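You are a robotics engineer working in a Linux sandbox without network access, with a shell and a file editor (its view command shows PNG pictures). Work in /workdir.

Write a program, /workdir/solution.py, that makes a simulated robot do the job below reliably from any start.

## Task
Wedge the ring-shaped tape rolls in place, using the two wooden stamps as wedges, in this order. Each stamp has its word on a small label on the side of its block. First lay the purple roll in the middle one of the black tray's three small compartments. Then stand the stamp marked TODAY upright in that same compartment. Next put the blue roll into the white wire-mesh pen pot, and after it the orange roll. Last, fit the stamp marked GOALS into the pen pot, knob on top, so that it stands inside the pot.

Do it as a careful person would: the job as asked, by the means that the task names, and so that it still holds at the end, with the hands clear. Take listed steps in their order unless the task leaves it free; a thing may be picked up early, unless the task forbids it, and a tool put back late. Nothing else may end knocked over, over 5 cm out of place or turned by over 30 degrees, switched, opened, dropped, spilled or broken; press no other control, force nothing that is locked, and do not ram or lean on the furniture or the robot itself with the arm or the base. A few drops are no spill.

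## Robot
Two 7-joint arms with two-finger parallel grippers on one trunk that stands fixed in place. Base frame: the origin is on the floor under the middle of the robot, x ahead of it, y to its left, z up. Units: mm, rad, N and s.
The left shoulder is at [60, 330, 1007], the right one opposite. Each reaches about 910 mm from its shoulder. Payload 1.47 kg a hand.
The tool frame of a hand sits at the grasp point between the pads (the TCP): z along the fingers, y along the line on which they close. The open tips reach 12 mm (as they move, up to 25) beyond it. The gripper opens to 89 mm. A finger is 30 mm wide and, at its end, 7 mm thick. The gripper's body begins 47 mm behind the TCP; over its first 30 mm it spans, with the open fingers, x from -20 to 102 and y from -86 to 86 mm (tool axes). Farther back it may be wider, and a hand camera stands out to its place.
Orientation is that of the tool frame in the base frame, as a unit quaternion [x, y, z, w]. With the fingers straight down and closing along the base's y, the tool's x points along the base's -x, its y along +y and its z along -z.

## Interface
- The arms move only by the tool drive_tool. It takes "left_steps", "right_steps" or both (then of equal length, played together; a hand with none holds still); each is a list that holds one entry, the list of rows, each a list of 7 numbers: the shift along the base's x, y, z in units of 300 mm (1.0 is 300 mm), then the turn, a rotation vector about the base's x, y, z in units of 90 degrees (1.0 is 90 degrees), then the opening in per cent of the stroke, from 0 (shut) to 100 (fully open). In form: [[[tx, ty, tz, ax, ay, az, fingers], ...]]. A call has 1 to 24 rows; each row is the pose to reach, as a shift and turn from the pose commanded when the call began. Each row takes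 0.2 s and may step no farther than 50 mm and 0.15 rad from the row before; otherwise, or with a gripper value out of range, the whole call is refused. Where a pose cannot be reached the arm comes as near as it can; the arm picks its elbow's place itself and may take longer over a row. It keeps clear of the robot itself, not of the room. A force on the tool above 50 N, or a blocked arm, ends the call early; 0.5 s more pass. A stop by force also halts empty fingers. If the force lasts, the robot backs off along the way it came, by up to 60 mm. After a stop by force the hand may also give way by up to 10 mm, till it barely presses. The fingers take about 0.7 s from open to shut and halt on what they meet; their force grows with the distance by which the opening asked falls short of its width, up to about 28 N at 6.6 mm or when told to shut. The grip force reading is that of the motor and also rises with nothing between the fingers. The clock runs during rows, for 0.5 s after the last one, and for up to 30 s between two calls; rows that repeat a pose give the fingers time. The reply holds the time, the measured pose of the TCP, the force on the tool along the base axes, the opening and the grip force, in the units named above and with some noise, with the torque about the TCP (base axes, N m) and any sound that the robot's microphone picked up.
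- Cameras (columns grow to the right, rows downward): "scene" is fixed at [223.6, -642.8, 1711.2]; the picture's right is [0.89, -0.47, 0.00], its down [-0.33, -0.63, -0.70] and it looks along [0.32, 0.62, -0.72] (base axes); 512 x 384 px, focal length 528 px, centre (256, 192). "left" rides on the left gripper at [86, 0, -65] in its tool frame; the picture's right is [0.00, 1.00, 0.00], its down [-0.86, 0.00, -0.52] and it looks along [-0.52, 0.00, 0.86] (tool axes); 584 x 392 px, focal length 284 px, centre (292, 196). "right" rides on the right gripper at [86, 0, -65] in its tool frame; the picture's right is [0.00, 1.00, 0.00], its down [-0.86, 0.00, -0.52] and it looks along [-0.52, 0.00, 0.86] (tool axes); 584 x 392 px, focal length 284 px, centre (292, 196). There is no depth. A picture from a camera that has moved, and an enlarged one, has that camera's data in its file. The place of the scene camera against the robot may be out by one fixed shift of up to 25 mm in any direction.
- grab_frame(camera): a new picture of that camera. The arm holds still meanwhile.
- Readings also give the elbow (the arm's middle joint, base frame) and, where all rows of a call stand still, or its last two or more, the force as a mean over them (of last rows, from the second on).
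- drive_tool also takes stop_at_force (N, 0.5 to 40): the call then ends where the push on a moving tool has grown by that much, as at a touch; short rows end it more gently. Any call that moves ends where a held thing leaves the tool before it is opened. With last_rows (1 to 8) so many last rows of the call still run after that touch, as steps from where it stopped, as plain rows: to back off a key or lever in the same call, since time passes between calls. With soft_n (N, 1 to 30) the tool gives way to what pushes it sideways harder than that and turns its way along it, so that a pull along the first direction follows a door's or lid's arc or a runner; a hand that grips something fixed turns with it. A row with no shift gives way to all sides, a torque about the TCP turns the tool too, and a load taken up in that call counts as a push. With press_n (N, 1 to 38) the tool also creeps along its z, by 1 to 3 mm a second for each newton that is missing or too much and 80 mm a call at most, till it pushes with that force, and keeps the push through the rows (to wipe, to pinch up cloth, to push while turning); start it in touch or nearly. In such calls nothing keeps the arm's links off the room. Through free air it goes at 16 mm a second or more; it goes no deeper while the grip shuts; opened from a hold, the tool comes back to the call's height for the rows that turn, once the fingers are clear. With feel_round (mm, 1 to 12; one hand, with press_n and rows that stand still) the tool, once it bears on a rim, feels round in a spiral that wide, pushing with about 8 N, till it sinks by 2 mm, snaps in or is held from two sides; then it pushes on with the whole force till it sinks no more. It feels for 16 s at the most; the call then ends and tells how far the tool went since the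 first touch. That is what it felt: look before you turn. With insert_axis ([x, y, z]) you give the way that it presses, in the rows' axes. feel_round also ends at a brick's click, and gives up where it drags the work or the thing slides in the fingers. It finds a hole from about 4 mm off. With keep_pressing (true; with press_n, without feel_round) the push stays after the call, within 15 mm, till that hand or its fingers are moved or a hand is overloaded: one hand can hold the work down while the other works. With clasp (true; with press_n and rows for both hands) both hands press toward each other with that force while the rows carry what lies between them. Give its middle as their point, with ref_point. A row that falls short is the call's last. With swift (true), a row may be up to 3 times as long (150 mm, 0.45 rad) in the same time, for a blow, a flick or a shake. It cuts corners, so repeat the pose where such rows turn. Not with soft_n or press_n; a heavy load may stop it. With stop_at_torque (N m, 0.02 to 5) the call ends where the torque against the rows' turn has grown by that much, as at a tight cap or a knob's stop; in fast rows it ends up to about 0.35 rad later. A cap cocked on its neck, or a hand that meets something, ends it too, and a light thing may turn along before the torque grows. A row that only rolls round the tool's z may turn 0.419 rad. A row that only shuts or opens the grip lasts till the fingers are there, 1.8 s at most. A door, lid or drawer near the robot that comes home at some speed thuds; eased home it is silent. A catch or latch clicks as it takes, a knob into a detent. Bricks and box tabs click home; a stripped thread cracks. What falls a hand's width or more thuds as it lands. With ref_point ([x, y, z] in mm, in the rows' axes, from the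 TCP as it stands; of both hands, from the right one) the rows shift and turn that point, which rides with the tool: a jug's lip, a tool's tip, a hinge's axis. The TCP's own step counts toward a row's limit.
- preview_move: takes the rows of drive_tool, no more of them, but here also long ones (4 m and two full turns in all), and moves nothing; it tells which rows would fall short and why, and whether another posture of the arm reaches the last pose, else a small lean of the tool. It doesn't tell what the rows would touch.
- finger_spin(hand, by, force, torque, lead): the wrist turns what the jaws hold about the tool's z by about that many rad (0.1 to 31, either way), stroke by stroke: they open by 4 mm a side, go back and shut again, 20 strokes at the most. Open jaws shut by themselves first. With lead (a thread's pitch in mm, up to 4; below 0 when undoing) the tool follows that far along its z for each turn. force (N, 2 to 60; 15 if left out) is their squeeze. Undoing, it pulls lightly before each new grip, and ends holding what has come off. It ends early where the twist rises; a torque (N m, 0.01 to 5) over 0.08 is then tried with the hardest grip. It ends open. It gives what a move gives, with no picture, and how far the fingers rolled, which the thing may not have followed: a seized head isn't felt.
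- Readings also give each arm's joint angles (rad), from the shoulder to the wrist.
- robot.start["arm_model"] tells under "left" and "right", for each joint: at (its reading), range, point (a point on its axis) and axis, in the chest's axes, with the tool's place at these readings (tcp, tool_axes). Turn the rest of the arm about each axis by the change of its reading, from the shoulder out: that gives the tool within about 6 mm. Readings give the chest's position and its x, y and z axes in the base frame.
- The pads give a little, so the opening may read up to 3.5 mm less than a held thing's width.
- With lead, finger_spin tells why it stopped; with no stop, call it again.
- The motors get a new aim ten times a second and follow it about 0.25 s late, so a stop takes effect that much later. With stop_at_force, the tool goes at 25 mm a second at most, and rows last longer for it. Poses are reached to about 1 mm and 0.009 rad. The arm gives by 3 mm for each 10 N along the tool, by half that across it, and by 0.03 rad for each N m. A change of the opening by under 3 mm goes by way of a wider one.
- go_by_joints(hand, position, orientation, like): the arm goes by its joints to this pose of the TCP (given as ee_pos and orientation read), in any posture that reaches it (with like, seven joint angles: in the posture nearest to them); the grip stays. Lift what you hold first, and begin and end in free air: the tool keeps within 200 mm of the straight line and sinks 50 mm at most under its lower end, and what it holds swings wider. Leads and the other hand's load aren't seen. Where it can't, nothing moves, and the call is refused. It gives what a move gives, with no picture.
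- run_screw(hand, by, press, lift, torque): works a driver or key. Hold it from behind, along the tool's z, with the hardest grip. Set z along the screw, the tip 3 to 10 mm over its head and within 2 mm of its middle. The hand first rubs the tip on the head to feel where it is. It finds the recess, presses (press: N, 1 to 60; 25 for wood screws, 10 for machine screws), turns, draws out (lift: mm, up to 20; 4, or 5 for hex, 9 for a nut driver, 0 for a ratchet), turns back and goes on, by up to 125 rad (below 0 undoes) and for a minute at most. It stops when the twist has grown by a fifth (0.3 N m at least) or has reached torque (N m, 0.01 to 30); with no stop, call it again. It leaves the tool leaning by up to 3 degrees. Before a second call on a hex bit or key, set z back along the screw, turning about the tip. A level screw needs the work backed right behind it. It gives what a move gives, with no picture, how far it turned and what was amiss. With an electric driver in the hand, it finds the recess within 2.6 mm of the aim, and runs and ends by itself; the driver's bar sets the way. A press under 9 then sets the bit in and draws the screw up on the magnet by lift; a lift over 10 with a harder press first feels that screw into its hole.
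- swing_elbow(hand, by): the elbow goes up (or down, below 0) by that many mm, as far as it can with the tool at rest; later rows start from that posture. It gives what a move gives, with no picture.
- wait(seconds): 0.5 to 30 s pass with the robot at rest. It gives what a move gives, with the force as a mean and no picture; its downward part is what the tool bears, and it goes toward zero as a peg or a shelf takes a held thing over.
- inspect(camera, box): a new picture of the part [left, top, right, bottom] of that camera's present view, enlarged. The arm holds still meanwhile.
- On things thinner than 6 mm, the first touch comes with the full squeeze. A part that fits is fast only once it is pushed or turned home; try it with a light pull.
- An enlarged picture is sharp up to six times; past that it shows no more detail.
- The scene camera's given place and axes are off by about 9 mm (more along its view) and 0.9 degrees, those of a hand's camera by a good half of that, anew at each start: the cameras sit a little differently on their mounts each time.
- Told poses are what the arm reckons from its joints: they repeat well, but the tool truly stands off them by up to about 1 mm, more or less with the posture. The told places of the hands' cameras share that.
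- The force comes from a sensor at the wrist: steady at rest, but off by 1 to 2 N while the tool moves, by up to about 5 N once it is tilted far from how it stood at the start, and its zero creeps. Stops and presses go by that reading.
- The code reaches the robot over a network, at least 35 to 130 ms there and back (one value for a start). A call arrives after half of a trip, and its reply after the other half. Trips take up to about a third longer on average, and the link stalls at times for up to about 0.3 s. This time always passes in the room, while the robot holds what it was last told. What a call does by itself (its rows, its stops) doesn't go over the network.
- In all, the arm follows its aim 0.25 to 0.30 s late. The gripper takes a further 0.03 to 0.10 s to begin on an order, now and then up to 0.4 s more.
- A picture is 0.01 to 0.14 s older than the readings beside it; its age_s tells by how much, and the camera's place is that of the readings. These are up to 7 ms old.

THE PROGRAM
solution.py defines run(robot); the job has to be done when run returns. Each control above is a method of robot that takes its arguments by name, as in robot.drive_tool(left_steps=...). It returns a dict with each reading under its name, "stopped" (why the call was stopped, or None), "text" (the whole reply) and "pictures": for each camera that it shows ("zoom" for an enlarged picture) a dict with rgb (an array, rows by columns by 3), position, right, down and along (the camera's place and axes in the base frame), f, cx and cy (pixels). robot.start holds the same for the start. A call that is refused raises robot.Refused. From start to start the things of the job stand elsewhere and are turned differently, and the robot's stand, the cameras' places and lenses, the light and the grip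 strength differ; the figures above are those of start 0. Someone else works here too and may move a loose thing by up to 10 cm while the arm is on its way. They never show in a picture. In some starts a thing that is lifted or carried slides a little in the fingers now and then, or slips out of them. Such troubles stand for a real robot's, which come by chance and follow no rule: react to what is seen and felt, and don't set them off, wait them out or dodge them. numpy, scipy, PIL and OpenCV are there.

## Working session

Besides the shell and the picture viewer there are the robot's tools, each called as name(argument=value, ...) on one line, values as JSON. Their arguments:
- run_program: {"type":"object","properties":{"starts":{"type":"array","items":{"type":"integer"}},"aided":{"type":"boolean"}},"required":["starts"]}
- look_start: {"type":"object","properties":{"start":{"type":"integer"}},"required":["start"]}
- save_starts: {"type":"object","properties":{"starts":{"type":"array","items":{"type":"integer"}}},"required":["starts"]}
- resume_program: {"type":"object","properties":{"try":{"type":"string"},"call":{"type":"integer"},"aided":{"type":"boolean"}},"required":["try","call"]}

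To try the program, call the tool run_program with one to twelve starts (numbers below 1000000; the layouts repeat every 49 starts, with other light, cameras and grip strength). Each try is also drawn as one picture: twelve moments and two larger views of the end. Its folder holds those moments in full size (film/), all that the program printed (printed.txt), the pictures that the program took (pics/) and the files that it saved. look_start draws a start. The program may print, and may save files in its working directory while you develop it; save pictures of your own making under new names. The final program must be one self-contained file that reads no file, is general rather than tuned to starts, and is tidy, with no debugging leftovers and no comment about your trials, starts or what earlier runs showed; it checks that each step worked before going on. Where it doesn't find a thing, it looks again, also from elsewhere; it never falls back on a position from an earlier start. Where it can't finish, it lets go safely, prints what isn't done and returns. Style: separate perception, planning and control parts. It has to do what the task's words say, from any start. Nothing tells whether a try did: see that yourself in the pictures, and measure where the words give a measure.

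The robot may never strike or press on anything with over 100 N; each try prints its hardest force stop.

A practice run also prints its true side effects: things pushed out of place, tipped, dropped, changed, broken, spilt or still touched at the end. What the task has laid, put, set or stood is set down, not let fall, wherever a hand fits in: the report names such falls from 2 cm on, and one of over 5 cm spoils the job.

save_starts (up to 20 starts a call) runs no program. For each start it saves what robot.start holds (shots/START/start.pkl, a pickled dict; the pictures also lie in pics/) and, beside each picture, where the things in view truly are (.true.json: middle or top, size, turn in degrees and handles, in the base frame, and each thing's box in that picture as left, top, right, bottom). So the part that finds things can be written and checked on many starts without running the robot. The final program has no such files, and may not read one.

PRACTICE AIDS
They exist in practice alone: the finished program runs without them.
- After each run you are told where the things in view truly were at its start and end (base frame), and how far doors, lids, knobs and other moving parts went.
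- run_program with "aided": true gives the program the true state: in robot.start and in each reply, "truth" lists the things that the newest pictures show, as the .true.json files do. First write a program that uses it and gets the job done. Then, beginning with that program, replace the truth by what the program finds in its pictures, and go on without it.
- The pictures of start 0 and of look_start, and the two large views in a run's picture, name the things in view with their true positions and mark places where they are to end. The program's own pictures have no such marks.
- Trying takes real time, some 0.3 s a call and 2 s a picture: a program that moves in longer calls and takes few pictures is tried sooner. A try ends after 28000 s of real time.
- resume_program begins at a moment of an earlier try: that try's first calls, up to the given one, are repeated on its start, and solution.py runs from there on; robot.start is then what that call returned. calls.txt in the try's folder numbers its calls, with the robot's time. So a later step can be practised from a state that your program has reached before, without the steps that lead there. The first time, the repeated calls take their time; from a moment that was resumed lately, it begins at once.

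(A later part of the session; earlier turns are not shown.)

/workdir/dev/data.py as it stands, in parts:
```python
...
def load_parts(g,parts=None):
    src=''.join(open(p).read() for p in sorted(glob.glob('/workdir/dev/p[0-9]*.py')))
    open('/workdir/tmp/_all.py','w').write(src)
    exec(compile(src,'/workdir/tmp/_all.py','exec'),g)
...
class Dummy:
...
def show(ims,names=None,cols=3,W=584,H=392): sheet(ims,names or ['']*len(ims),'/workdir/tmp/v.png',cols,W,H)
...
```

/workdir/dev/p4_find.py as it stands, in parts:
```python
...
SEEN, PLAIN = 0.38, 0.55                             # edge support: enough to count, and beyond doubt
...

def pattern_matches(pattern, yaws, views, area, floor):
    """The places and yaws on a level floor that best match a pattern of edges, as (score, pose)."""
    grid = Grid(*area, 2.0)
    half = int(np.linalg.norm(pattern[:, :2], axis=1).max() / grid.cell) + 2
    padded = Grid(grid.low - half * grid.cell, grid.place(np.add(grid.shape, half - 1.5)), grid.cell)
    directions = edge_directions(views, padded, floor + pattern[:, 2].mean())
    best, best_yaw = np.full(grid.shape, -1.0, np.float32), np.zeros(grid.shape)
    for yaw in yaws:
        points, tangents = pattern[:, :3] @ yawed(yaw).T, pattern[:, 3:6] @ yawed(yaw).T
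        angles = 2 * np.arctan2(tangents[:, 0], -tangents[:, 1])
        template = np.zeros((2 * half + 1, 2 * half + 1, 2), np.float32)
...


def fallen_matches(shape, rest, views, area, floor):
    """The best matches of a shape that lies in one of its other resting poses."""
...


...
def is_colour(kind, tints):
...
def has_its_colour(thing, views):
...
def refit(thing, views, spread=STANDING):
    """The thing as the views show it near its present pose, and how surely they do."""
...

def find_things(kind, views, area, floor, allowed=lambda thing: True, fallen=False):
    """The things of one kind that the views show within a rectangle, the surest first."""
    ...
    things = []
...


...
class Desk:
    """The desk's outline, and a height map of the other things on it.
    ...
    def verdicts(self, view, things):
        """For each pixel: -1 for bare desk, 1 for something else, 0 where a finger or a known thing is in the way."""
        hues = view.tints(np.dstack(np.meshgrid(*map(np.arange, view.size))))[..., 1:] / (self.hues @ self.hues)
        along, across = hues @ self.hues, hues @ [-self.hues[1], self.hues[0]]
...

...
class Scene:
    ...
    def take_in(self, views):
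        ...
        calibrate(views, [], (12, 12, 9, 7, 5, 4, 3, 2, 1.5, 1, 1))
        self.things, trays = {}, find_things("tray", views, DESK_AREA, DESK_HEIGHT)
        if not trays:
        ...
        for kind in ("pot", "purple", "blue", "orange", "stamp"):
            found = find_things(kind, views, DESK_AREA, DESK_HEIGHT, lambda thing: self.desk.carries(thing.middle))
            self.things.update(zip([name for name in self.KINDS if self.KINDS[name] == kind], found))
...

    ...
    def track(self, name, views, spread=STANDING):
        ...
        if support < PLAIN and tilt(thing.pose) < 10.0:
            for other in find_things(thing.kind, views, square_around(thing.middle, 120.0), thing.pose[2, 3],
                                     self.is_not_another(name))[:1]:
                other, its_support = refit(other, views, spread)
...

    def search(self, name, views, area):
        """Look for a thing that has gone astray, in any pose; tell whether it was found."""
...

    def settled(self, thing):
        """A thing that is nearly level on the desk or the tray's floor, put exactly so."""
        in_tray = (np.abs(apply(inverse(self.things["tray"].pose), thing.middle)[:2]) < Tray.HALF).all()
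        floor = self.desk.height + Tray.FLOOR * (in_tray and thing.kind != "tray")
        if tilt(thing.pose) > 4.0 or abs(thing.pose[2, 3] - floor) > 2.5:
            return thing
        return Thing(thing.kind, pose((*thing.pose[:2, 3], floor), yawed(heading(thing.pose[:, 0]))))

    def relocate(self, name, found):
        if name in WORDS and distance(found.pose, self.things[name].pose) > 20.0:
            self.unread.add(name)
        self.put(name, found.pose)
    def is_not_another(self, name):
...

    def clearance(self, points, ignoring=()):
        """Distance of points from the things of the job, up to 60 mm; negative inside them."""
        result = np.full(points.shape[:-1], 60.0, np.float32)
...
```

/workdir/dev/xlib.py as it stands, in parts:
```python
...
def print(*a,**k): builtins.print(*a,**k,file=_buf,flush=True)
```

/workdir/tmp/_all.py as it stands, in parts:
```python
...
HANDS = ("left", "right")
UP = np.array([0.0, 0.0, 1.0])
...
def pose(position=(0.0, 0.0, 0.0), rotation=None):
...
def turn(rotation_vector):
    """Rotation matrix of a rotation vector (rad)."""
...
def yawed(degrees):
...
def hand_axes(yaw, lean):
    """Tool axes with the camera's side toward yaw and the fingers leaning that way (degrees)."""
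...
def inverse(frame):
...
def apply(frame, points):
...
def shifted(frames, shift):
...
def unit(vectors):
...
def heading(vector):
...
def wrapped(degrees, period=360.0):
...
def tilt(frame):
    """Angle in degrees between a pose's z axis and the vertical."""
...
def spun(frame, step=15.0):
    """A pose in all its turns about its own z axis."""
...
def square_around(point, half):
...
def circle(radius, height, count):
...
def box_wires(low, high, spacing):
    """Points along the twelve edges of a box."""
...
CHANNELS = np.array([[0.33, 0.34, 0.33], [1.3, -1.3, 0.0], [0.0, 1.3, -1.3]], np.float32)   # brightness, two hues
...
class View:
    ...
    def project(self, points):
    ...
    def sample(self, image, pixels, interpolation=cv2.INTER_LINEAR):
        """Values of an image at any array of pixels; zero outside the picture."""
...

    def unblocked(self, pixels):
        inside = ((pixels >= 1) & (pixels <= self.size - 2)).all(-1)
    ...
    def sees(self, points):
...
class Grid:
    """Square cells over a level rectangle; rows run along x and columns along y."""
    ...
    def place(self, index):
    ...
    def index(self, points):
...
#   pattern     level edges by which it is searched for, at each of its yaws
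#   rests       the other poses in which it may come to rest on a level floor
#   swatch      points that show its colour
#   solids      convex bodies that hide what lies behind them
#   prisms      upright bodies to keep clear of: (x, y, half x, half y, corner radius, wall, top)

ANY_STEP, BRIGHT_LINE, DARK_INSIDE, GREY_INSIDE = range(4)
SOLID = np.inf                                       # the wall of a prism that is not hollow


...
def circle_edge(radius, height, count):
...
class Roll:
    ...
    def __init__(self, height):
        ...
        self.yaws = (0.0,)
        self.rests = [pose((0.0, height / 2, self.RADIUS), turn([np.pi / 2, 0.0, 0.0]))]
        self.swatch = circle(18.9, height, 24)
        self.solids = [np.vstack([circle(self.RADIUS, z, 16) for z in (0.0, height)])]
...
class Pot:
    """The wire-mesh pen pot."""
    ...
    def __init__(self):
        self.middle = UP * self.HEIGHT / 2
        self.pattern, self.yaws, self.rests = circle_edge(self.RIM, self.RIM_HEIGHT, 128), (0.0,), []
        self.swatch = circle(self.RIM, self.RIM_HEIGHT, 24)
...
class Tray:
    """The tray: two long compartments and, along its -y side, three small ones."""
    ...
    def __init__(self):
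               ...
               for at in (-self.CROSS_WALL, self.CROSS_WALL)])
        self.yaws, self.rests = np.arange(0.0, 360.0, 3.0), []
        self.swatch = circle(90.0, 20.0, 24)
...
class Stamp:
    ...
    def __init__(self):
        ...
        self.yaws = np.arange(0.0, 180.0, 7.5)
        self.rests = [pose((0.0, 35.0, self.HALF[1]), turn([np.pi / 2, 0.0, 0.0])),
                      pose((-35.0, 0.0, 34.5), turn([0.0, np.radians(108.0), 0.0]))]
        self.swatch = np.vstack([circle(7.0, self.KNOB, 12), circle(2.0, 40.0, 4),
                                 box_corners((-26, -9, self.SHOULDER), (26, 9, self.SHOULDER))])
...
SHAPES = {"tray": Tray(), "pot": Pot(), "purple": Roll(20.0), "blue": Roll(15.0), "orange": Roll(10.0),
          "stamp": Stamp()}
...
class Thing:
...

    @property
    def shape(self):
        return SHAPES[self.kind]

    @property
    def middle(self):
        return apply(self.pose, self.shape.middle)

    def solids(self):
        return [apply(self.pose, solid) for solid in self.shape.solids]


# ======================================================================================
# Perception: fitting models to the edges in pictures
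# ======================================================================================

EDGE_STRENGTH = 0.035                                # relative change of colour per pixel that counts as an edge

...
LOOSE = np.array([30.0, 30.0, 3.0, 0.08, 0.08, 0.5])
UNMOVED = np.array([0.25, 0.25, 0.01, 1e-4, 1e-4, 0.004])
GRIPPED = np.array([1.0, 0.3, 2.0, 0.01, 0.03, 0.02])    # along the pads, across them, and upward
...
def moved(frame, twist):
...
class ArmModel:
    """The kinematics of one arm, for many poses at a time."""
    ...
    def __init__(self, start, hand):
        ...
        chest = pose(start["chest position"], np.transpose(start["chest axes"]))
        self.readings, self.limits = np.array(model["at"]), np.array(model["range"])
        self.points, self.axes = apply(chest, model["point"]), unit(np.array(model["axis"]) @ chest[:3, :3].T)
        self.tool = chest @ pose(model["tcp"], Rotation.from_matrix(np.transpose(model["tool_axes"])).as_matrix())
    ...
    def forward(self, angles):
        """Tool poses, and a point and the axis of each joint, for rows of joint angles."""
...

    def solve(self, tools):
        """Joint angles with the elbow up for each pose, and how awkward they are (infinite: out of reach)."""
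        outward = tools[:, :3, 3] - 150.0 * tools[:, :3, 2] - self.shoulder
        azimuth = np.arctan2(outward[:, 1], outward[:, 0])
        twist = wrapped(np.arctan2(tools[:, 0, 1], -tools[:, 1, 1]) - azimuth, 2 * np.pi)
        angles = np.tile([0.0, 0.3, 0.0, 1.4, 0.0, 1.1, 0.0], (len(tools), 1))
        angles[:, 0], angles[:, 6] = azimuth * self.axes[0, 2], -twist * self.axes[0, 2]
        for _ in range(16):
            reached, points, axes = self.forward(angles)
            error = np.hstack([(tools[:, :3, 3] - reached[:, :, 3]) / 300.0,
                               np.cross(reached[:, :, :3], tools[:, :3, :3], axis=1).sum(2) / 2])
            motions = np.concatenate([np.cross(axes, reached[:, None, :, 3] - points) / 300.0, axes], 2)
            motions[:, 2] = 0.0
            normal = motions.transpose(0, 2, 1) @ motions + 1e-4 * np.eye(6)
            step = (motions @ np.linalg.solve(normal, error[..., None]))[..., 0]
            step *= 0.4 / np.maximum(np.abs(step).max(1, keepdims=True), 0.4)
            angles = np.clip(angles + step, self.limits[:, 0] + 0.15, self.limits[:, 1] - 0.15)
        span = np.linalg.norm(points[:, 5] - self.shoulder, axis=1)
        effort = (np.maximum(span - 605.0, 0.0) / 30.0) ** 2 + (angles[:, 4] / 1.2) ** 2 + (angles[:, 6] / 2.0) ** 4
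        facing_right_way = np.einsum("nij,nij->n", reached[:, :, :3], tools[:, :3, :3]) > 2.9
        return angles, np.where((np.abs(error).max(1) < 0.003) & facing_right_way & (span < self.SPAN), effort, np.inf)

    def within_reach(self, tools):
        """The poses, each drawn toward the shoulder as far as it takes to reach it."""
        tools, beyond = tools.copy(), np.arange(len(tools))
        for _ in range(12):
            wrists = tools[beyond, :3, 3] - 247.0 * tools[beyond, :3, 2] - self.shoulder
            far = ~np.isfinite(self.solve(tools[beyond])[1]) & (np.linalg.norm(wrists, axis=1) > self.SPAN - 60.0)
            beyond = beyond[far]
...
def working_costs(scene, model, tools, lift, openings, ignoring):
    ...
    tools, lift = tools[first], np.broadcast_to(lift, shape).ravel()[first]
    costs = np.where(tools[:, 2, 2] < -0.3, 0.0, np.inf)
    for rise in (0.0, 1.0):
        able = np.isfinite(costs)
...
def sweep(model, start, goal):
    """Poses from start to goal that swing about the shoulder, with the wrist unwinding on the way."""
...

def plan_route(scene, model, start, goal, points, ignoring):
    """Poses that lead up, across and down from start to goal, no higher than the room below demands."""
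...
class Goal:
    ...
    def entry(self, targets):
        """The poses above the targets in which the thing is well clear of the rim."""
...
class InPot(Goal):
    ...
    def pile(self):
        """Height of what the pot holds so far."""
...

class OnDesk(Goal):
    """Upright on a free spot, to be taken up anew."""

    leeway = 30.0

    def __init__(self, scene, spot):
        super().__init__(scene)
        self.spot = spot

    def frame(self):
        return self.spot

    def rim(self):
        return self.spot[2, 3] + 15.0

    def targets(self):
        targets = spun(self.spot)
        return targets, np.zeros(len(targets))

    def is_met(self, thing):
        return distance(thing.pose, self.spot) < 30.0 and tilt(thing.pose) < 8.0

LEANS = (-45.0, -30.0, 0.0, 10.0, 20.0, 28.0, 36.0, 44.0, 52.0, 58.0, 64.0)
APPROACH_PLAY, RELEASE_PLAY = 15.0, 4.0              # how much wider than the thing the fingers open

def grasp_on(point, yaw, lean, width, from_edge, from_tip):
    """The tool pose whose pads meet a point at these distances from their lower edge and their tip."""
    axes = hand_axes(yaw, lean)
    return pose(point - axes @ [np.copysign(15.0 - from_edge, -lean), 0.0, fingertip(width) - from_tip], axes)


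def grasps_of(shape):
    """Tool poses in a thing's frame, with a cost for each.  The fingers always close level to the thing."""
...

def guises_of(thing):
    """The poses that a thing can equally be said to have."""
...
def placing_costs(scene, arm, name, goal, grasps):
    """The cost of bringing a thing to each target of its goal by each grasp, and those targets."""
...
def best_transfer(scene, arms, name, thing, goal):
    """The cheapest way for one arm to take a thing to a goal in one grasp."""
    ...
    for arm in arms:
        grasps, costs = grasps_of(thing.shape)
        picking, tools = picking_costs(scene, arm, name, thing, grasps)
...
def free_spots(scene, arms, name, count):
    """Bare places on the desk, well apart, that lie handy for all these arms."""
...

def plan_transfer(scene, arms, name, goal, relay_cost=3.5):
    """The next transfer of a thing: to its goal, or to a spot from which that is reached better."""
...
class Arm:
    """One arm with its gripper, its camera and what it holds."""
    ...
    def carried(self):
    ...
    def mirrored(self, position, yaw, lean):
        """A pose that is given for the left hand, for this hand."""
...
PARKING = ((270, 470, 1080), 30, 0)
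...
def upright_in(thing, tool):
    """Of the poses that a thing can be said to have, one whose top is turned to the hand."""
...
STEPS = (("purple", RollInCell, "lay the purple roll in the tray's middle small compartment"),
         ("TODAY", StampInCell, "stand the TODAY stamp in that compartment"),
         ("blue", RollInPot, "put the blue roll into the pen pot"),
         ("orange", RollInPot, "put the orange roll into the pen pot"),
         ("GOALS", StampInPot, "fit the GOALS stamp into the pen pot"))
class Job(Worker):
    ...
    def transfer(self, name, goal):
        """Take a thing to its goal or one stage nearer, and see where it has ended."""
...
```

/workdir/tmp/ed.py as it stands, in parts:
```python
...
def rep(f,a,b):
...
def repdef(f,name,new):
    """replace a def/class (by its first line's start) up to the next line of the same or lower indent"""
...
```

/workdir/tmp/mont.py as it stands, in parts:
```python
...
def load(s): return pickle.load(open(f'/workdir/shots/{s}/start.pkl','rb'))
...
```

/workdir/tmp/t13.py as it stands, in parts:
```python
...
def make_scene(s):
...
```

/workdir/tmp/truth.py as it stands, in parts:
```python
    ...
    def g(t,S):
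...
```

```bash
cd /workdir && cp -r dev /tmp/dev_backup_013 && cat > tmp/e4.py <<'E'
from ed import *
repdef('p5','def solve(','''
    def solve(self, tools):
        """Joint angles for each pose, and how awkward they are (infinite: out of reach).

        The elbow is up and the wrist always bent the same way: where it comes straight, the arm may flip over.
        """
        outward = tools[:, :3, 3] - 150.0 * tools[:, :3, 2] - self.shoulder
        azimuth = np.arctan2(outward[:, 1], outward[:, 0])
        twist = wrapped(np.arctan2(tools[:, 0, 1], -tools[:, 1, 1]) - azimuth, 2 * np.pi)
        angles = np.tile([0.0, 0.3, 0.0, 1.4, 0.0, 1.1, 0.0], (len(tools), 1))
        angles[:, 0], angles[:, 6] = azimuth * self.axes[0, 2], -twist * self.axes[0, 2]
        for _ in range(18):
            reached, points, axes = self.forward(angles)
            error = np.hstack([(tools[:, :3, 3] - reached[:, :, 3]) / 300.0,
                               np.cross(reached[:, :, :3], tools[:, :3, :3], axis=1).sum(2) / 2])
            motions = np.concatenate([np.cross(axes, reached[:, None, :, 3] - points) / 300.0, axes], 2)
            motions[:, 2] = 0.0
            normal = motions.transpose(0, 2, 1) @ motions + 1e-4 * np.eye(6)
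            step = (motions @ np.linalg.solve(normal, error[..., None]))[..., 0]
            step *= 0.4 / np.maximum(np.abs(step).max(1, keepdims=True), 0.4)
            angles = np.clip(angles + step, *self.limits.T)
        span = np.linalg.norm(points[:, 5] - self.shoulder, axis=1)
        roll, bend, spin = angles[:, 4:].T
        effort = ((np.maximum(span - 605.0, 0.0) / 30.0) ** 2 + (np.maximum(0.5 - bend, 0.0) / 0.2) ** 2
                  + (roll / 1.4) ** 2 + (spin / 2.0) ** 4)
        facing_right_way = np.einsum("nij,nij->n", reached[:, :, :3], tools[:, :3, :3]) > 2.9
        return angles, np.where((np.abs(error).max(1) < 0.003) & facing_right_way & (span < self.SPAN), effort, np.inf)
''')
rep('p5','''        self.readings, self.limits = np.array(model["at"]), np.array(model["range"])
''','''        self.readings, self.limits = np.array(model["at"]), np.array(model["range"]) + [0.15, -0.15]
        self.limits[4], self.limits[5, 0] = (-2.3, 2.3), 0.18
''')
E
cd tmp && python3 e4.py && cd .. && cat > tmp/w3.py <<'E'
import sys; sys.path.insert(0,'/workdir/dev')
from data import *
st=pickle.load(open(f'shots/5/start.pkl','rb')); M=ArmModel(st,'left')
rng=np.random.default_rng(0)
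q=rng.uniform([-1,-.8,0,.5,-2.25,.2,-2.8],[1,1.3,0,2.9,2.25,2.2,2.8],(40000,7))
T=np.concatenate([M.forward(q)[0],np.tile([[[0,0,0,1.]]],(len(q),1,1))],1)
_,P,_=M.forward(q); ok=(T[:,2,2]<-.3)&(T[:,2,3]>760)&(T[:,2,3]<1050)&(T[:,0,3]>350)&(np.linalg.norm(P[:,5]-M.shoulder,axis=1)<640)
q,T=q[ok],T[ok]; t=time.time(); a,e=M.solve(T); print(len(q),np.isfinite(e).mean(),time.time()-t)
for lo,hi in((0,1),(1,1.6),(1.6,2),(2,2.3)):
    for l2,h2 in ((0,1.5),(1.5,2.2),(2.2,2.8)):
        m=(abs(q[:,4])>=lo)&(abs(q[:,4])<hi)&(abs(q[:,6])>=l2)&(abs(q[:,6])<h2); print(lo,hi,l2,h2,m.sum(),np.isfinite(e[m]).mean().round(2))
# effort table: radius x twist for leans
for lean in (20,28,36,52,72):
    print('lean',lean)
    for r in (380,450,550,650,750,850):
        T=np.array([pose((60+r,330,840),hand_axes(y,lean)) for y in range(0,181,15)]); print(r,M.solve(T)[1].round(1))
E
python3 tmp/w3.py
```

```text
4534 0.9519188354653727 0.38108110427856445
0 1 0 1.5 1424 1.0
0 1 1.5 2.2 671 1.0
0 1 2.2 2.8 595 0.95
1 1.6 0 1.5 625 1.0
1 1.6 1.5 2.2 339 0.99
1 1.6 2.2 2.8 225 0.7
1.6 2 0 1.5 251 1.0
1.6 2 1.5 2.2 102 0.75
1.6 2 2.2 2.8 97 0.55
2 2.3 0 1.5 112 0.98
2 2.3 1.5 2.2 47 0.64
2 2.3 2.2 2.8 46 0.46
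lean 20
380 [inf 2.1 1.  0.5 0.7 1.  1.3 1.8 2.3 3.  3.9 inf inf]
450 [2.4 1.8 0.9 0.4 0.6 0.9 1.2 1.6 2.2 2.9 3.7 inf inf]
550 [1.1 0.8 0.3 0.3 0.5 0.7 1.  1.4 2.  2.7 3.5 inf inf]
650 [0.1 0.  0.1 0.2 0.3 0.5 0.8 1.2 2.2 4.  inf inf inf]
750 [0.  0.  0.1 0.4 1.5 inf inf inf inf inf inf inf inf]
850 [inf inf inf inf inf inf inf inf inf inf inf inf inf]
lean 28
380 [inf inf 2.4 1.1 1.2 1.5 1.8 2.2 2.7 3.3 4.1 inf inf]
450 [inf inf 2.2 1.  1.1 1.3 1.6 2.  2.5 3.1 3.9 inf inf]
550 [inf inf 1.3 0.7 0.9 1.1 1.4 1.7 2.2 2.8 3.6 inf inf]
650 [2.2 1.4 0.4 0.5 0.6 0.8 1.  1.6 inf inf inf inf inf]
750 [0.1 0.1 0.1 0.3 0.9 inf inf inf inf inf inf inf inf]
850 [inf inf inf inf inf inf inf inf inf inf inf inf inf]
lean 36
380 [inf inf 3.2 1.9 1.9 2.  2.3 2.6 3.  3.5 4.2 inf inf]
450 [inf inf 3.1 1.8 1.8 1.9 2.  2.3 2.7 3.3 4.  inf inf]
550 [inf inf 2.3 1.4 1.4 1.5 1.7 2.  2.3 2.9 3.9 inf inf]
650 [inf inf 1.3 0.9 1.  1.1 1.3 2.3 inf inf inf inf inf]
750 [inf 1.4 0.4 0.5 0.8 inf inf inf inf inf inf inf inf]
850 [1.6 inf inf inf inf inf inf inf inf inf inf inf inf]
lean 52
380 [inf inf 4.7 3.7 3.3 3.1 3.1 3.2 3.4 3.8 4.4 inf inf]
450 [inf inf 4.6 3.6 3.1 2.8 2.8 2.9 3.1 3.5 4.1 inf inf]
550 [inf inf 4.  3.1 2.6 2.4 2.3 2.3 2.5 inf inf inf inf]
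650 [inf 6.2 3.1 2.4 2.  1.8 1.7 inf inf inf inf inf inf]
750 [inf inf 2.  1.6 1.4 inf inf inf inf inf inf inf inf]
850 [inf 2.7 1.8 inf inf inf inf inf inf inf inf inf inf]
lean 72
380 [inf inf inf 5.6 4.8 4.2 3.9 3.7 3.7 3.9 4.4 inf inf]
450 [inf inf 6.7 5.4 4.5 3.8 3.5 3.3 3.2 3.4 4.6 inf inf]
550 [inf inf 6.3 4.9 3.9 3.3 2.8 2.5 inf inf inf inf inf]
650 [inf inf 5.6 4.2 3.2 2.6 2.7 inf inf inf inf inf inf]
750 [inf inf 4.6 3.3 2.4 inf inf inf inf inf inf inf inf]
850 [inf 5.7 3.5 inf inf inf inf inf inf inf inf inf inf]
```

```bash
cd /workdir && cat > tmp/e5.py <<'E'
from ed import *
# ---- shapes
rep('p2','''#   rests       the other poses in which it may come to rest on a level floor
#   swatch      points that show its colour
''','''#   swatch      points that show its colour
''')
rep('p2','''#   prisms      upright bodies to keep clear of: (x, y, half x, half y, corner radius, wall, top)
''','''#   prisms      upright bodies to keep clear of: (x, y, half x, half y, corner radius, wall, top)
# Those that are carried, and so may fall, also offer
#   flesh       points spread through their coloured material
#   lying       their pose when they have toppled on a level floor
''')
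rep('p2','''        self.rests = [pose((0.0, height / 2, self.RADIUS), turn([np.pi / 2, 0.0, 0.0]))]
''','''        self.lying = pose((0.0, height / 2, self.RADIUS), turn([np.pi / 2, 0.0, 0.0]))
        self.flesh = np.vstack([circle(19.3, z, 16) for z in (1.5, height - 1.5)])
''')
rep('p2','''        self.pattern, self.yaws, self.rests = circle_edge(self.RIM, self.RIM_HEIGHT, 128), (0.0,), []''','''        self.pattern, self.yaws = circle_edge(self.RIM, self.RIM_HEIGHT, 128), (0.0,)''')
rep('p2','''        self.yaws, self.rests = np.arange(0.0, 360.0, 3.0), []''','''        self.yaws = np.arange(0.0, 360.0, 3.0)''')
rep('p2','''        self.rests = [pose((0.0, 35.0, self.HALF[1]), turn([np.pi / 2, 0.0, 0.0])),
                      pose((-35.0, 0.0, 34.5), turn([0.0, np.radians(108.0), 0.0]))]
''','''        self.lying = pose((0.0, 35.0, self.HALF[1]), turn([np.pi / 2, 0.0, 0.0]))
        self.flesh = np.vstack([box_wires((-28.5, -13.0, 5.0), (28.5, 13.0, 14.0), 30.0), circle(5.0, self.NECK, 3),
                                circle(13.5, self.KNOB, 8), circle(6.0, self.KNOB + 12.0, 4)])
''')
rep('p2','''    def solids(self):
        return [apply(self.pose, solid) for solid in self.shape.solids]''','''    @property
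    def lowest(self):
        return np.vstack(self.solids())[:, 2].min()

    def solids(self):
        return [apply(self.pose, solid) for solid in self.shape.solids]''')
rep('p3','''UNMOVED =''','''TUMBLED = np.array([30.0, 30.0, 30.0, 0.5, 0.5, 0.5])
UNMOVED =''')
rep('p1','''    def unblocked(self, pixels):''','''    def all_tints(self):
        return self.tints(np.dstack(np.meshgrid(*map(np.arange, self.size))))

    def unblocked(self, pixels):''')
rep('p4','''view.tints(np.dstack(np.meshgrid(*map(np.arange, view.size))))[..., 1:]''','''view.all_tints()[..., 1:]''')
# ---- finding
repdef('p4','def fallen_matches','')
repdef('p4','def find_things','''
def surest(found):
    """The things of these (merit, thing) pairs in the order of merit, each one only once."""
    things = []
    for _, thing in sorted(found, key=lambda entry: -entry[0]):
        if all(np.linalg.norm(thing.middle - other.middle) > 28.0 for other in things):
            things.append(thing)
    return things


def find_standing(kind, views, area, floor, allowed=lambda thing: True):
    """The things of one kind that stand upright on a level floor within a rectangle."""
    shape, found = SHAPES[kind], []
    guesses = ((score, Thing(kind, frame)) for score, frame in pattern_matches(shape, views, area, floor))
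    likely = ((score, guess) for score, guess in guesses if allowed(guess) and has_its_colour(guess, views))
    for score, guess in itertools.islice(likely, 6):
        thing, support = refit(guess, views)
        if support >= SEEN and allowed(thing):
            found.append((support * np.sqrt(score), thing))
    return surest(found)


class ColourHull:
    """How far each point in space has one kind's colour, and stands out from its surroundings, in all views."""

    def __init__(self, kind, views, floor):
        self.shape, self.views, self.floor, self.images = SHAPES[kind], views, floor, []
        for view in views:
            tints = view.all_tints()
            around = cv2.medianBlur(np.clip(view.colour - 12.0, 0, 255).astype(np.uint8), 121) + 12.0
            contrast = np.linalg.norm(tints + view.camera.cast - np.log(around) @ CHANNELS.T, axis=2)
            likeness = is_colour(kind, tints) * np.minimum(contrast / 0.3, 1.0) * (view.colour.min(2) < 245.0)
            self.images.append(cv2.GaussianBlur((likeness * view.clear).astype(np.float32), (0, 0), 1.5))

    def at(self, points):
        total, count = 0.0, 0
        for view, image in zip(self.views, self.images):
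            pixels = view.project(points)
            total, count = total + view.sample(image, pixels), count + view.unblocked(pixels)
        return (total / np.maximum(count, 2)) ** 2 * (points[..., 2] > self.floor - 1.0)

    def patches(self, area, count):
        """The middles of the fullest patches over a rectangle."""
        grid, levels = Grid(*area, 6.0), self.floor + np.arange(3.0, 120.0, 6.0)
        fullness = ndimage.uniform_filter(np.dstack([self.at(grid.points(level)) for level in levels]), 6)
        peaks = np.argwhere((fullness > 0.03) & (fullness == ndimage.maximum_filter(fullness, 11)))
        return [np.r_[grid.place(peak[:2]), levels[peak[2]]]
                for peak in peaks[np.argsort(-fullness[tuple(peaks.T)])[:count]]]

    def fillings(self, patch, count):
        """Poses in which the shape fills a patch best: random ones, improved step by step."""
        chance, flesh = np.random.default_rng(0), self.shape.flesh - self.shape.flesh.mean(0)
        places, turns = chance.normal(patch, 12.0, (count, 1, 3)), Rotation.random(count, chance).as_matrix()[:, None]
        for stride in np.geomspace(10.0, 1.5, 12):
            changes = chance.normal(0.0, stride, (count, 24, 6)) * (np.arange(24) > 0)[:, None]
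            places = places + changes[..., :3]
            turns = Rotation.from_rotvec(changes[..., 3:].reshape(-1, 3) / 22.0).as_matrix().reshape(count, 24, 3, 3) @ turns
            scores = self.at(flesh @ turns.swapaxes(2, 3) + places[:, :, None]).mean(2)
            best = np.arange(count)[:, None], scores.argmax(1)[:, None]
            places, turns = places[best], turns[best]
        return [pose(places[k, 0], turns[k, 0]) @ pose(-self.shape.flesh.mean(0)) for k in np.argsort(-scores.max(1))]


def find_tumbled(kind, views, area, floor, allowed):
    """The things of one kind that lie within a rectangle in any pose, also on or against something else."""
    found = []
    for patch in ColourHull(kind, views, floor).patches(area, 4):
        near = [view for view in views if view.sees(patch[None])[0]]
        guesses = (Thing(kind, frame) for frame in ColourHull(kind, near, floor).fillings(patch, 120))
        for guess in itertools.islice(filter(allowed, guesses), 14):
            thing, support = refit(guess, near, TUMBLED)
            if support >= SEEN and allowed(thing) and thing.lowest > floor - 5.0:
                found.append((support, thing))
    return surest(found)
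''')
rep('p4','''def pattern_matches(pattern, yaws, views, area, floor):
    """The places and yaws on a level floor that best match a pattern of edges, as (score, pose)."""
    grid = Grid(*area, 2.0)
''','''def pattern_matches(shape, views, area, floor):
    """The places and yaws on a level floor that best match a shape's pattern of edges, as (score, pose)."""
    grid, pattern = Grid(*area, 2.0), shape.pattern
''')
rep('p4','    for yaw in yaws:','    for yaw in shape.yaws:')
s=open('/workdir/dev/p4_find.py').read()
s=s.replace('find_things("tray"','find_standing("tray"').replace('find_things(kind, views, DESK','find_standing(kind, views, DESK')
s=s.replace('''find_things(thing.kind, views, square_around(thing.middle, 120.0), thing.pose[2, 3],
                                     self.is''','''find_standing(thing.kind, views, square_around(thing.middle, 120.0), thing.pose[2, 3],
                                       self.is''')
open('/workdir/dev/p4_find.py','w').write(s)
repdef('p4','def search(','''
    def search(self, name, views, area, least=SEEN):
        """Look for a thing that has gone astray, in any pose; tell whether it was found this surely."""
        finders = (find_standing,) if name in self.contents else (find_standing, find_tumbled)
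        found = [(refit(thing, views, UNMOVED)[1], thing) for find in finders
                 for thing in find(self.KINDS[name], views, area, self.desk.height, self.is_not_another(name))[:1]]
        support, thing = max(found, key=lambda entry: entry[0], default=(0.0, None))
        if support >= least:
            self.relocate(name, self.settled(thing))
        return support >= least
''')
repdef('p4','def settled(','''
    def settled(self, thing):
        """A thing that nearly rests on the desk or the tray's floor, or is nearly level there, put exactly so."""
        in_tray = (np.abs(apply(inverse(self.things["tray"].pose), thing.middle)[:2]) < Tray.HALF).all()
        floor = self.desk.height + Tray.FLOOR * (in_tray and thing.kind != "tray")
        frame = min(guises_of(thing), key=tilt)
        if tilt(frame) < 4.0 and abs(frame[2, 3] - floor) < 2.5:
            return Thing(thing.kind, pose((*frame[:2, 3], floor), yawed(heading(frame[:, 0]))))
        gap = thing.lowest - floor
        return Thing(thing.kind, shifted(frame, -UP * gap * (abs(gap) < 2.5)))
''')
rep('p4','''    def clearance(self, points, ignoring=()):
        """Distance of points from the things''','''    def skyline(self, ignoring, wary_of):
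        """The height to keep to over each cell of the desk; the things to be wary of may have been moved."""
        heights = np.where(self.desk.widened[4] > 0, 1.15 * self.desk.widened[4] + 5.0, 0.0)
        for name, thing in self.things.items():
            corners = np.vstack(thing.solids())
            if name not in ignoring:
                outside = np.ones(heights.shape, np.uint8)
                cv2.fillConvexPoly(outside, cv2.convexHull(np.stack(self.desk.grid.index(corners)[::-1], 1).astype(np.int32)), 0)
                near = ndimage.distance_transform_edt(outside) * Desk.CELL < (115.0 if name in wary_of else 28.0)
                heights[near] = np.maximum(heights[near], corners[:, 2].max() - self.desk.height)
        return self.desk.height + heights

    def clearance(self, points, ignoring=()):
        """Distance of points from the things''')
# guises_of moves to the shapes
repdef('p5','def guises_of','')
rep('p2','''        return [apply(self.pose, solid) for solid in self.shape.solids]''','''        return [apply(self.pose, solid) for solid in self.shape.solids]

    def guises(self):
        """The poses that the thing can equally be said to have."""
        if not isinstance(self.shape, Roll):
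            return self.pose[None]
        flipped = self.pose @ pose(UP * self.shape.height, turn([np.pi, 0.0, 0.0]))
        return np.concatenate([spun(frame) for frame in (self.pose, flipped) if tilt(frame) < 120.0])''')
import glob
for p in glob.glob('/workdir/dev/p[0-9]*.py'):
    s=open(p).read(); open(p,'w').write(s.replace('guises_of(thing)','thing.guises()'))
# ---- planning
rep('p5','''    costs = np.where(tools[:, 2, 2] < -0.3, 0.0, np.inf)
''','''    leans = np.degrees(np.arccos(np.clip(-tools[:, 2, 2], -1.0, 1.0)))
    costs = np.where((leans < 75.0) & (np.abs(tools[:, 2, 1]) < 0.25), (leans / 50.0) ** 2, np.inf)
''')
repdef('p5','def plan_route','''
def cheapest_lanes(costs):
    """For a table of costs by station and lane, the cheapest way from the first middle lane to the last."""
    middle = costs.shape[1] // 2
    totals = [np.where(np.arange(costs.shape[1]) == middle, 0.0, np.inf)]
    for row in costs[1:]:
        padded = np.pad(totals[-1], 1, constant_values=np.inf)
        totals.append(row + np.minimum(totals[-1], np.minimum(padded[:-2], padded[2:]) + 0.7))
    lanes = [middle]
    for total in totals[-2::-1]:
        change = np.abs(np.arange(len(total)) - lanes[-1])
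        lanes.append(int(np.argmin(np.where(change <= 1, total + 0.7 * change, np.inf))))
    return lanes[::-1]


def plan_route(scene, arm, goal, wary_of=()):
    """Poses that lead an arm to a goal, over everything on the way.

    An empty hand stays higher than any thing of the job could stand.  A load is carried low, and over bare desk
    away from its edge where a small detour allows that.
    """
    across, desk = sweep(arm.model, arm.pose, goal), scene.desk
    skyline = scene.skyline(arm.carried(), wary_of) + 24.0
    if not arm.held:
        skyline = np.maximum(skyline, desk.height + Pot.HEIGHT + 20.0)
    world = arm.points() @ across[:, :3, :3].transpose(0, 2, 1) + across[:, None, :3, 3]
    lanes = []
    for aside in np.outer(np.linspace(-180.0, 180.0, 21), unit(np.cross(UP, goal[:3, 3] - arm.pose[:3, 3]))):
        rise = np.max(skyline[desk.grid.index(world + aside)] - world[..., 2], 1)
        lanes.append(shifted(across, aside + np.outer(rise if arm.held else np.maximum(rise, 0.0), UP)))
    nodes = np.stack(lanes, 1)
    costs = 1.0 + 2.0 * np.minimum(arm.model.solve(nodes.reshape(-1, 4, 4))[1], 15.0).reshape(nodes.shape[:2])
    if arm.held:
        under = desk.grid.index(nodes[..., :3, 3])
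        costs += (skyline[under] - desk.height) / 20.0 + 8.0 * np.exp(-desk.inland[under] / 50.0)
    route = nodes[np.arange(len(nodes)), cheapest_lanes(costs)]
    heights = np.maximum(route[:, 2, 3], np.r_[arm.pose[2, 3], np.zeros(len(route) - 2), goal[2, 3]])
    way = np.cumsum(np.r_[0.0, np.linalg.norm(np.diff(route[:, :2, 3], axis=0), axis=1)])
    route[:, 2, 3] = np.max(heights - 0.7 * np.abs(way[:, None] - way), 1)
    return np.concatenate([arm.model.within_reach(route), [goal]])
''')
repdef('p5','class OnDesk','''
class OnDesk(Goal):
    """At rest on a free spot, to be taken up anew."""

    leeway = 30.0

    def __init__(self, scene, kind, rest):
        super().__init__(scene)
        self.kind, self.rest = kind, rest

    def frame(self):
        return self.rest

    def rim(self):
        return self.rest[2, 3] + 15.0

    def targets(self):
        targets = [target for target in spun(self.rest) if Thing(self.kind, target).lowest > self.scene.desk.height - 2.0]
        return np.array(targets), np.zeros(len(targets))
''')
rep('p5','''LEANS = (-45.0, -30.0, 0.0, 10.0, 20.0, 28.0, 36.0, 44.0, 52.0, 58.0, 64.0)
''','''LEANS = (0.0, 10.0, 20.0, 28.0, 36.0, 44.0, 52.0, 58.0, 64.0)
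TOPPLED_LEANS = (-45.0, -30.0, -15.0, 72.0, 90.0, 110.0)     # further ones for a thing that is not upright
''')
repdef('p5','def grasps_of','''
def grasps_of(thing):
    """Tool poses in a thing's frame, with a cost for each.  The fingers always close level to the thing."""
    shape, upright, options = thing.shape, tilt(thing.pose) < 10.0, []
    for lean in LEANS if upright else LEANS + TOPPLED_LEANS:
        if isinstance(shape, Roll):
            # Across the roll's width, with the pads' lowest corner that far below its top.
            ahead = np.copysign(np.clip(3.0 / max(np.tan(np.radians(abs(lean))), 1e-3), 2.5, 15.0), lean)
            for bite in sorted({min(bite, shape.height - 2.5) for bite in (7.5, 10.5, 14.0)}):
                corner = np.array([-ahead, 0.0, shape.height - bite])
                options.append((grasp_on(corner, 0.0, lean, shape.width, 0.0, 0.0), (8.0 / bite) ** 2))
        else:
            holds = [(15.0, 19.0, 0.0), (15.0, 13.0, 0.6), (11.0, 10.0, 1.4), (7.0, 7.0, 2.8)]
            holds += [] if upright else [(18.0, 10.0, 1.4), (21.0, 8.5, 2.2)]
            for yaw, (from_edge, from_tip, risk) in itertools.product(range(0, 360, 15), holds):
                options.append((grasp_on(shape.middle, yaw, lean, shape.width, from_edge, from_tip), risk))
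    return map(np.array, zip(*options))
''')
rep('p5','axes @ [np.copysign(15.0 - from_edge, -lean), 0.0,','axes @ [(from_edge - 15.0) * np.copysign(1.0, lean), 0.0,')
rep('p5','grasps_of(thing.shape)','grasps_of(thing)')
repdef('p5','def plan_transfer','''
def toppled_rests(shape, spot):
    return [frame @ shape.lying for frame in spun(spot, 60.0)]


def plan_transfer(scene, arms, name, goal, relay_cost=3.5):
    """The next transfer of a thing: to its goal, or to a spot from which that is reached better.

    A toppled thing that can't be stood up from where it lies is first laid down the right way round.
    """
    thing = scene.things[name]

    def by_way_of(rests, then):
        nonlocal best
        for rest in rests:
            first = best_transfer(scene, arms, name, thing, OnDesk(scene, thing.kind, rest))
            if first.cost + relay_cost < best.cost:
                first.cost += relay_cost + best_transfer(scene, arms, name, Thing(thing.kind, rest), then).cost
                best = min(best, first, key=lambda transfer: transfer.cost)

    best, spots = best_transfer(scene, arms, name, thing, goal), free_spots(scene, arms, name, 3)
    if best.cost > 2.6 * relay_cost:
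        by_way_of(spots, goal)
    for spot in spots:
        if best.arm is None and tilt(thing.pose) > 10.0:
            by_way_of(toppled_rests(thing.shape, spot), OnDesk(scene, thing.kind, spot))
    return best
''')
E
cd tmp && python3 e5.py && cd .. && grep -n "find_things\|guises_of\|rests" dev/*.py tmp/t1[13].py | grep -v "^dev/x" ; time python3 tmp/t13.py 0 3 4 6 11 13 25 28 31 35 36 39
```

```text
dev/p4_find.py:359:        """A thing that nearly rests on the desk or the tray's floor, or is nearly level there, put exactly so."""
dev/p5_plan.py:449:def toppled_rests(shape, spot):
dev/p5_plan.py:460:    def by_way_of(rests, then):
dev/p5_plan.py:462:        for rest in rests:
dev/p5_plan.py:473:            by_way_of(toppled_rests(thing.shape, spot), OnDesk(scene, thing.kind, spot))
0 pur r44 c10.6 o16 | TOD r20 c1.7 | blu l36 c7.0 d-3 | ora l36 c7.5 | GOA r0 c11.3 relay | GOA l36 c7.3 17s
3 pur r0 c4.2 o16 | TOD r0 c2.0 | blu l0 c3.3 d-3 | ora l0 c4.2 | GOA r10 c2.7 10s
4 pur r28 c8.4 o13 | TOD r0 c0.5 | blu l0 c3.3 d-3 | ora l0 c4.0 | GOA r20 c5.0 8s
6 pur r20 c6.0 o13 | TOD l28 c2.5 | blu l0 c3.6 d-3 | ora l0 c4.1 | GOA r36 c8.1 7s
11 pur r0 c4.1 o16 | TOD r0 c0.5 | blu l52 c10.6 d-3 | ora l52 c11.4 | GOA r0 c16.3 relay | GOA l52 c12.4 30s
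13 pur r10 c5.8 o11 | TOD r10 c0.7 | blu l0 c3.3 d-3 | ora l0 c4.0 | GOA r28 c6.0 7s
25 pur r44 c9.0 o13 | TOD r0 c0.7 | blu l10 c3.6 d-3 | ora l0 c5.3 | GOA r0 c6.5 relay | GOA l10 c2.5 14s
28 pur r0 c4.6 o16 | TOD r0 c0.4 | blu l10 c4.6 d-3 | ora l0 c4.7 | GOA r28 c5.4 10s
31 pur r0 c4.2 o16 | TOD r0 c0.5 | blu l10 c3.8 d-3 | ora l10 c4.6 | GOA l10 c3.4 9s
35 pur r0 c4.5 o16 | TOD r0 c0.5 | blu l0 c3.3 d-3 | ora l0 c4.2 | GOA r0 c6.1 relay | GOA l0 c2.2 16s
36 pur r44 c9.9 o13 | TOD r36 c4.8 | blu l0 c3.2 d-3 | ora l0 c4.1 | GOA l0 c2.4 17s
39 pur r0 c4.5 o16 | TOD r0 c0.8 | blu l0 c3.1 d-3 | ora l0 c4.0 | GOA l0 c2.5 10s
real	2m36.456s
user	3m14.865s
sys	0m3.652s
```

```bash
cd /workdir && cat > tmp/w4.py <<'E'
import sys; sys.path.insert(0,'/workdir/dev'); sys.path.insert(0,'/workdir/tmp')
from data import *
from t13 import make_scene, lean
ims=[];names=[]
for s in map(int,sys.argv[1:]):
    S=make_scene(s); R=Dummy(pickle.load(open(f'shots/{s}/start.pkl','rb'))); arms=[Arm(R,h) for h in HANDS]; out=[]; t0=time.time()
    for a in arms: a.pose=a.mirrored(*PARKING)
    sk=S.skyline([],[])-750; im=np.dstack([np.clip(sk*2,0,255)]*3).astype(np.uint8); im[S.desk.inland==0]=(60,0,0); im=cv2.resize(im,None,fx=2,fy=2,interpolation=cv2.INTER_NEAREST)
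    for (name,G,_),col in zip(STEPS,((255,0,255),(255,255,0),(0,100,255),(255,128,0),(0,255,0))):
        goal=G(S)
        for k in range(3):
            p=plan_transfer(S,arms,name,goal)
            if p.arm is None: out.append(name[:3]+' FAIL'); break
            th=S.things[name]; a=p.arm; g=inverse(upright_in(th,p.tool))@p.tool
            a.pose=shifted(p.tool,UP*25); a.held=name; a.load=Thing(th.kind,inverse(g)); a.opening=th.shape.width
            (c,),tg=placing_costs(S,a,name,p.goal,g[None]); tg=tg[c.argmin()]; c=c.min()
            t1=time.time(); r=plan_route(S,a,p.goal.entry(tg)@g,[p.goal.container]); t1=time.time()-t1
            q,e=a.model.solve(r); under=(r@a.load.pose)[:,2,3]-750
            out.append(f"{name[:3]} {a.hand[0]}{lean(p.tool):.0f} bad{np.isinf(e).sum()}/{len(r)} b{q[:,5].min():.2f} h{np.median(under):.0f}/{under.max():.0f}")
            pts=(r[:,1::-1,3]-S.desk.grid.low[::-1])/2.5; cv2.polylines(im,[pts.astype(np.int32)],False,col,2)
            a.pose=a.mirrored(*PARKING); a.held=None
            th.pose=tg
            if isinstance(p.goal,RollInPot): th.pose[2,3]=750+goal.pile()
            if p.goal is goal: break
        S.contents[goal.container].append(name)
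    print(s,' | '.join(out),'%.0fs %.2f'%(time.time()-t0,t1),flush=True); ims.append(im); names.append(str(s))
show(ims,names,3,634,362)
E
OMP_NUM_THREADS=1 python3 tmp/w4.py 0 3 4 6 11 13 25 28 31 35 36 39
```

```text
0 pur r44 bad0/15 b0.37 h146/194 | TOD r20 bad0/13 b0.51 h59/59 | blu l36 bad0/16 b0.39 h110/122 | ora l36 bad0/12 b0.41 h118/122 | GOA r0 bad0/16 b0.80 h52/59 | GOA l36 bad0/18 b0.38 h104/122 16s 0.07
3 pur r0 bad0/10 b0.77 h65/105 | TOD r0 bad0/28 b1.11 h178/205 | blu l0 bad0/8 b0.89 h122/122 | ora l0 bad0/7 b0.91 h122/122 | GOA r10 bad0/36 b0.59 h122/205 10s 0.12
4 pur r28 bad0/13 b0.58 h59/103 | TOD r0 bad0/17 b0.92 h59/59 | blu l0 bad0/9 b1.01 h122/122 | ora l0 bad0/15 b0.78 h122/122 | GOA r20 bad0/40 b0.49 h109/194 8s 0.14
6 pur r20 bad0/13 b0.56 h59/75 | TOD l28 bad0/19 b0.57 h59/59 | blu l0 bad0/7 b0.93 h122/122 | ora l0 bad0/13 b0.93 h122/122 | GOA r36 bad0/32 b0.42 h122/194 8s 0.11
11 pur r0 bad0/12 b0.84 h59/59 | TOD r0 bad0/20 b0.89 h59/59 | blu l52 bad0/20 b0.36 h81/122 | ora l52 bad0/19 b0.36 h46/122 | GOA r0 bad0/21 b0.75 h24/59 | GOA l52 bad0/21 b0.38 h104/122 32s 0.05
13 pur r10 bad0/12 b0.70 h59/92 | TOD r10 bad0/22 b0.55 h59/74 | blu l0 bad0/14 b0.86 h122/122 | ora l0 bad0/11 b0.90 h122/122 | GOA r28 bad0/34 b0.42 h66/122 7s 0.07
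25 pur r44 bad0/10 b0.55 h59/59 | TOD r0 bad0/19 b0.95 h77/100 | blu l10 bad0/8 b0.86 h122/122 | ora l0 bad0/7 b1.22 h122/122 | GOA r0 bad0/24 b1.04 h59/78 | GOA l10 bad0/10 b0.71 h122/122 13s 0.05
28 pur r0 bad0/14 b0.73 h59/59 | TOD r0 bad0/29 b0.78 h119/200 | blu l10 bad0/18 b0.54 h96/122 | ora l0 bad0/26 b0.56 h87/122 | GOA r28 bad0/39 b0.41 h57/182 11s 0.16
31 pur r0 bad0/7 b0.83 h59/59 | TOD r0 bad0/13 b0.76 h59/68 | blu l10 bad0/17 b0.48 h113/122 | ora l10 bad0/25 b0.42 h72/122 | GOA l10 bad0/28 b0.83 h104/122 10s 0.11
35 pur r0 bad0/16 b1.04 h109/128 | TOD r0 bad0/21 b0.85 h59/59 | blu l0 bad0/12 b0.95 h122/122 | ora l0 bad0/9 b0.95 h122/122 | GOA r0 bad0/41 b0.88 h59/104 | GOA l0 bad0/17 b0.79 h122/122 18s 0.07
36 pur r44 bad0/19 b0.29 h158/205 | TOD r36 bad0/20 b0.54 h126/205 | blu l0 bad0/13 b0.78 h122/122 | ora l0 bad0/8 b0.88 h122/122 | GOA l0 bad0/28 b0.99 h74/122 19s 0.11
39 pur r0 bad0/16 b0.76 h59/59 | TOD r0 bad0/24 b0.94 h59/145 | blu l0 bad0/13 b0.66 h122/122 | ora l0 bad0/18 b0.56 h111/122 | GOA l0 bad0/31 b1.11 h78/122 11s 0.11
```

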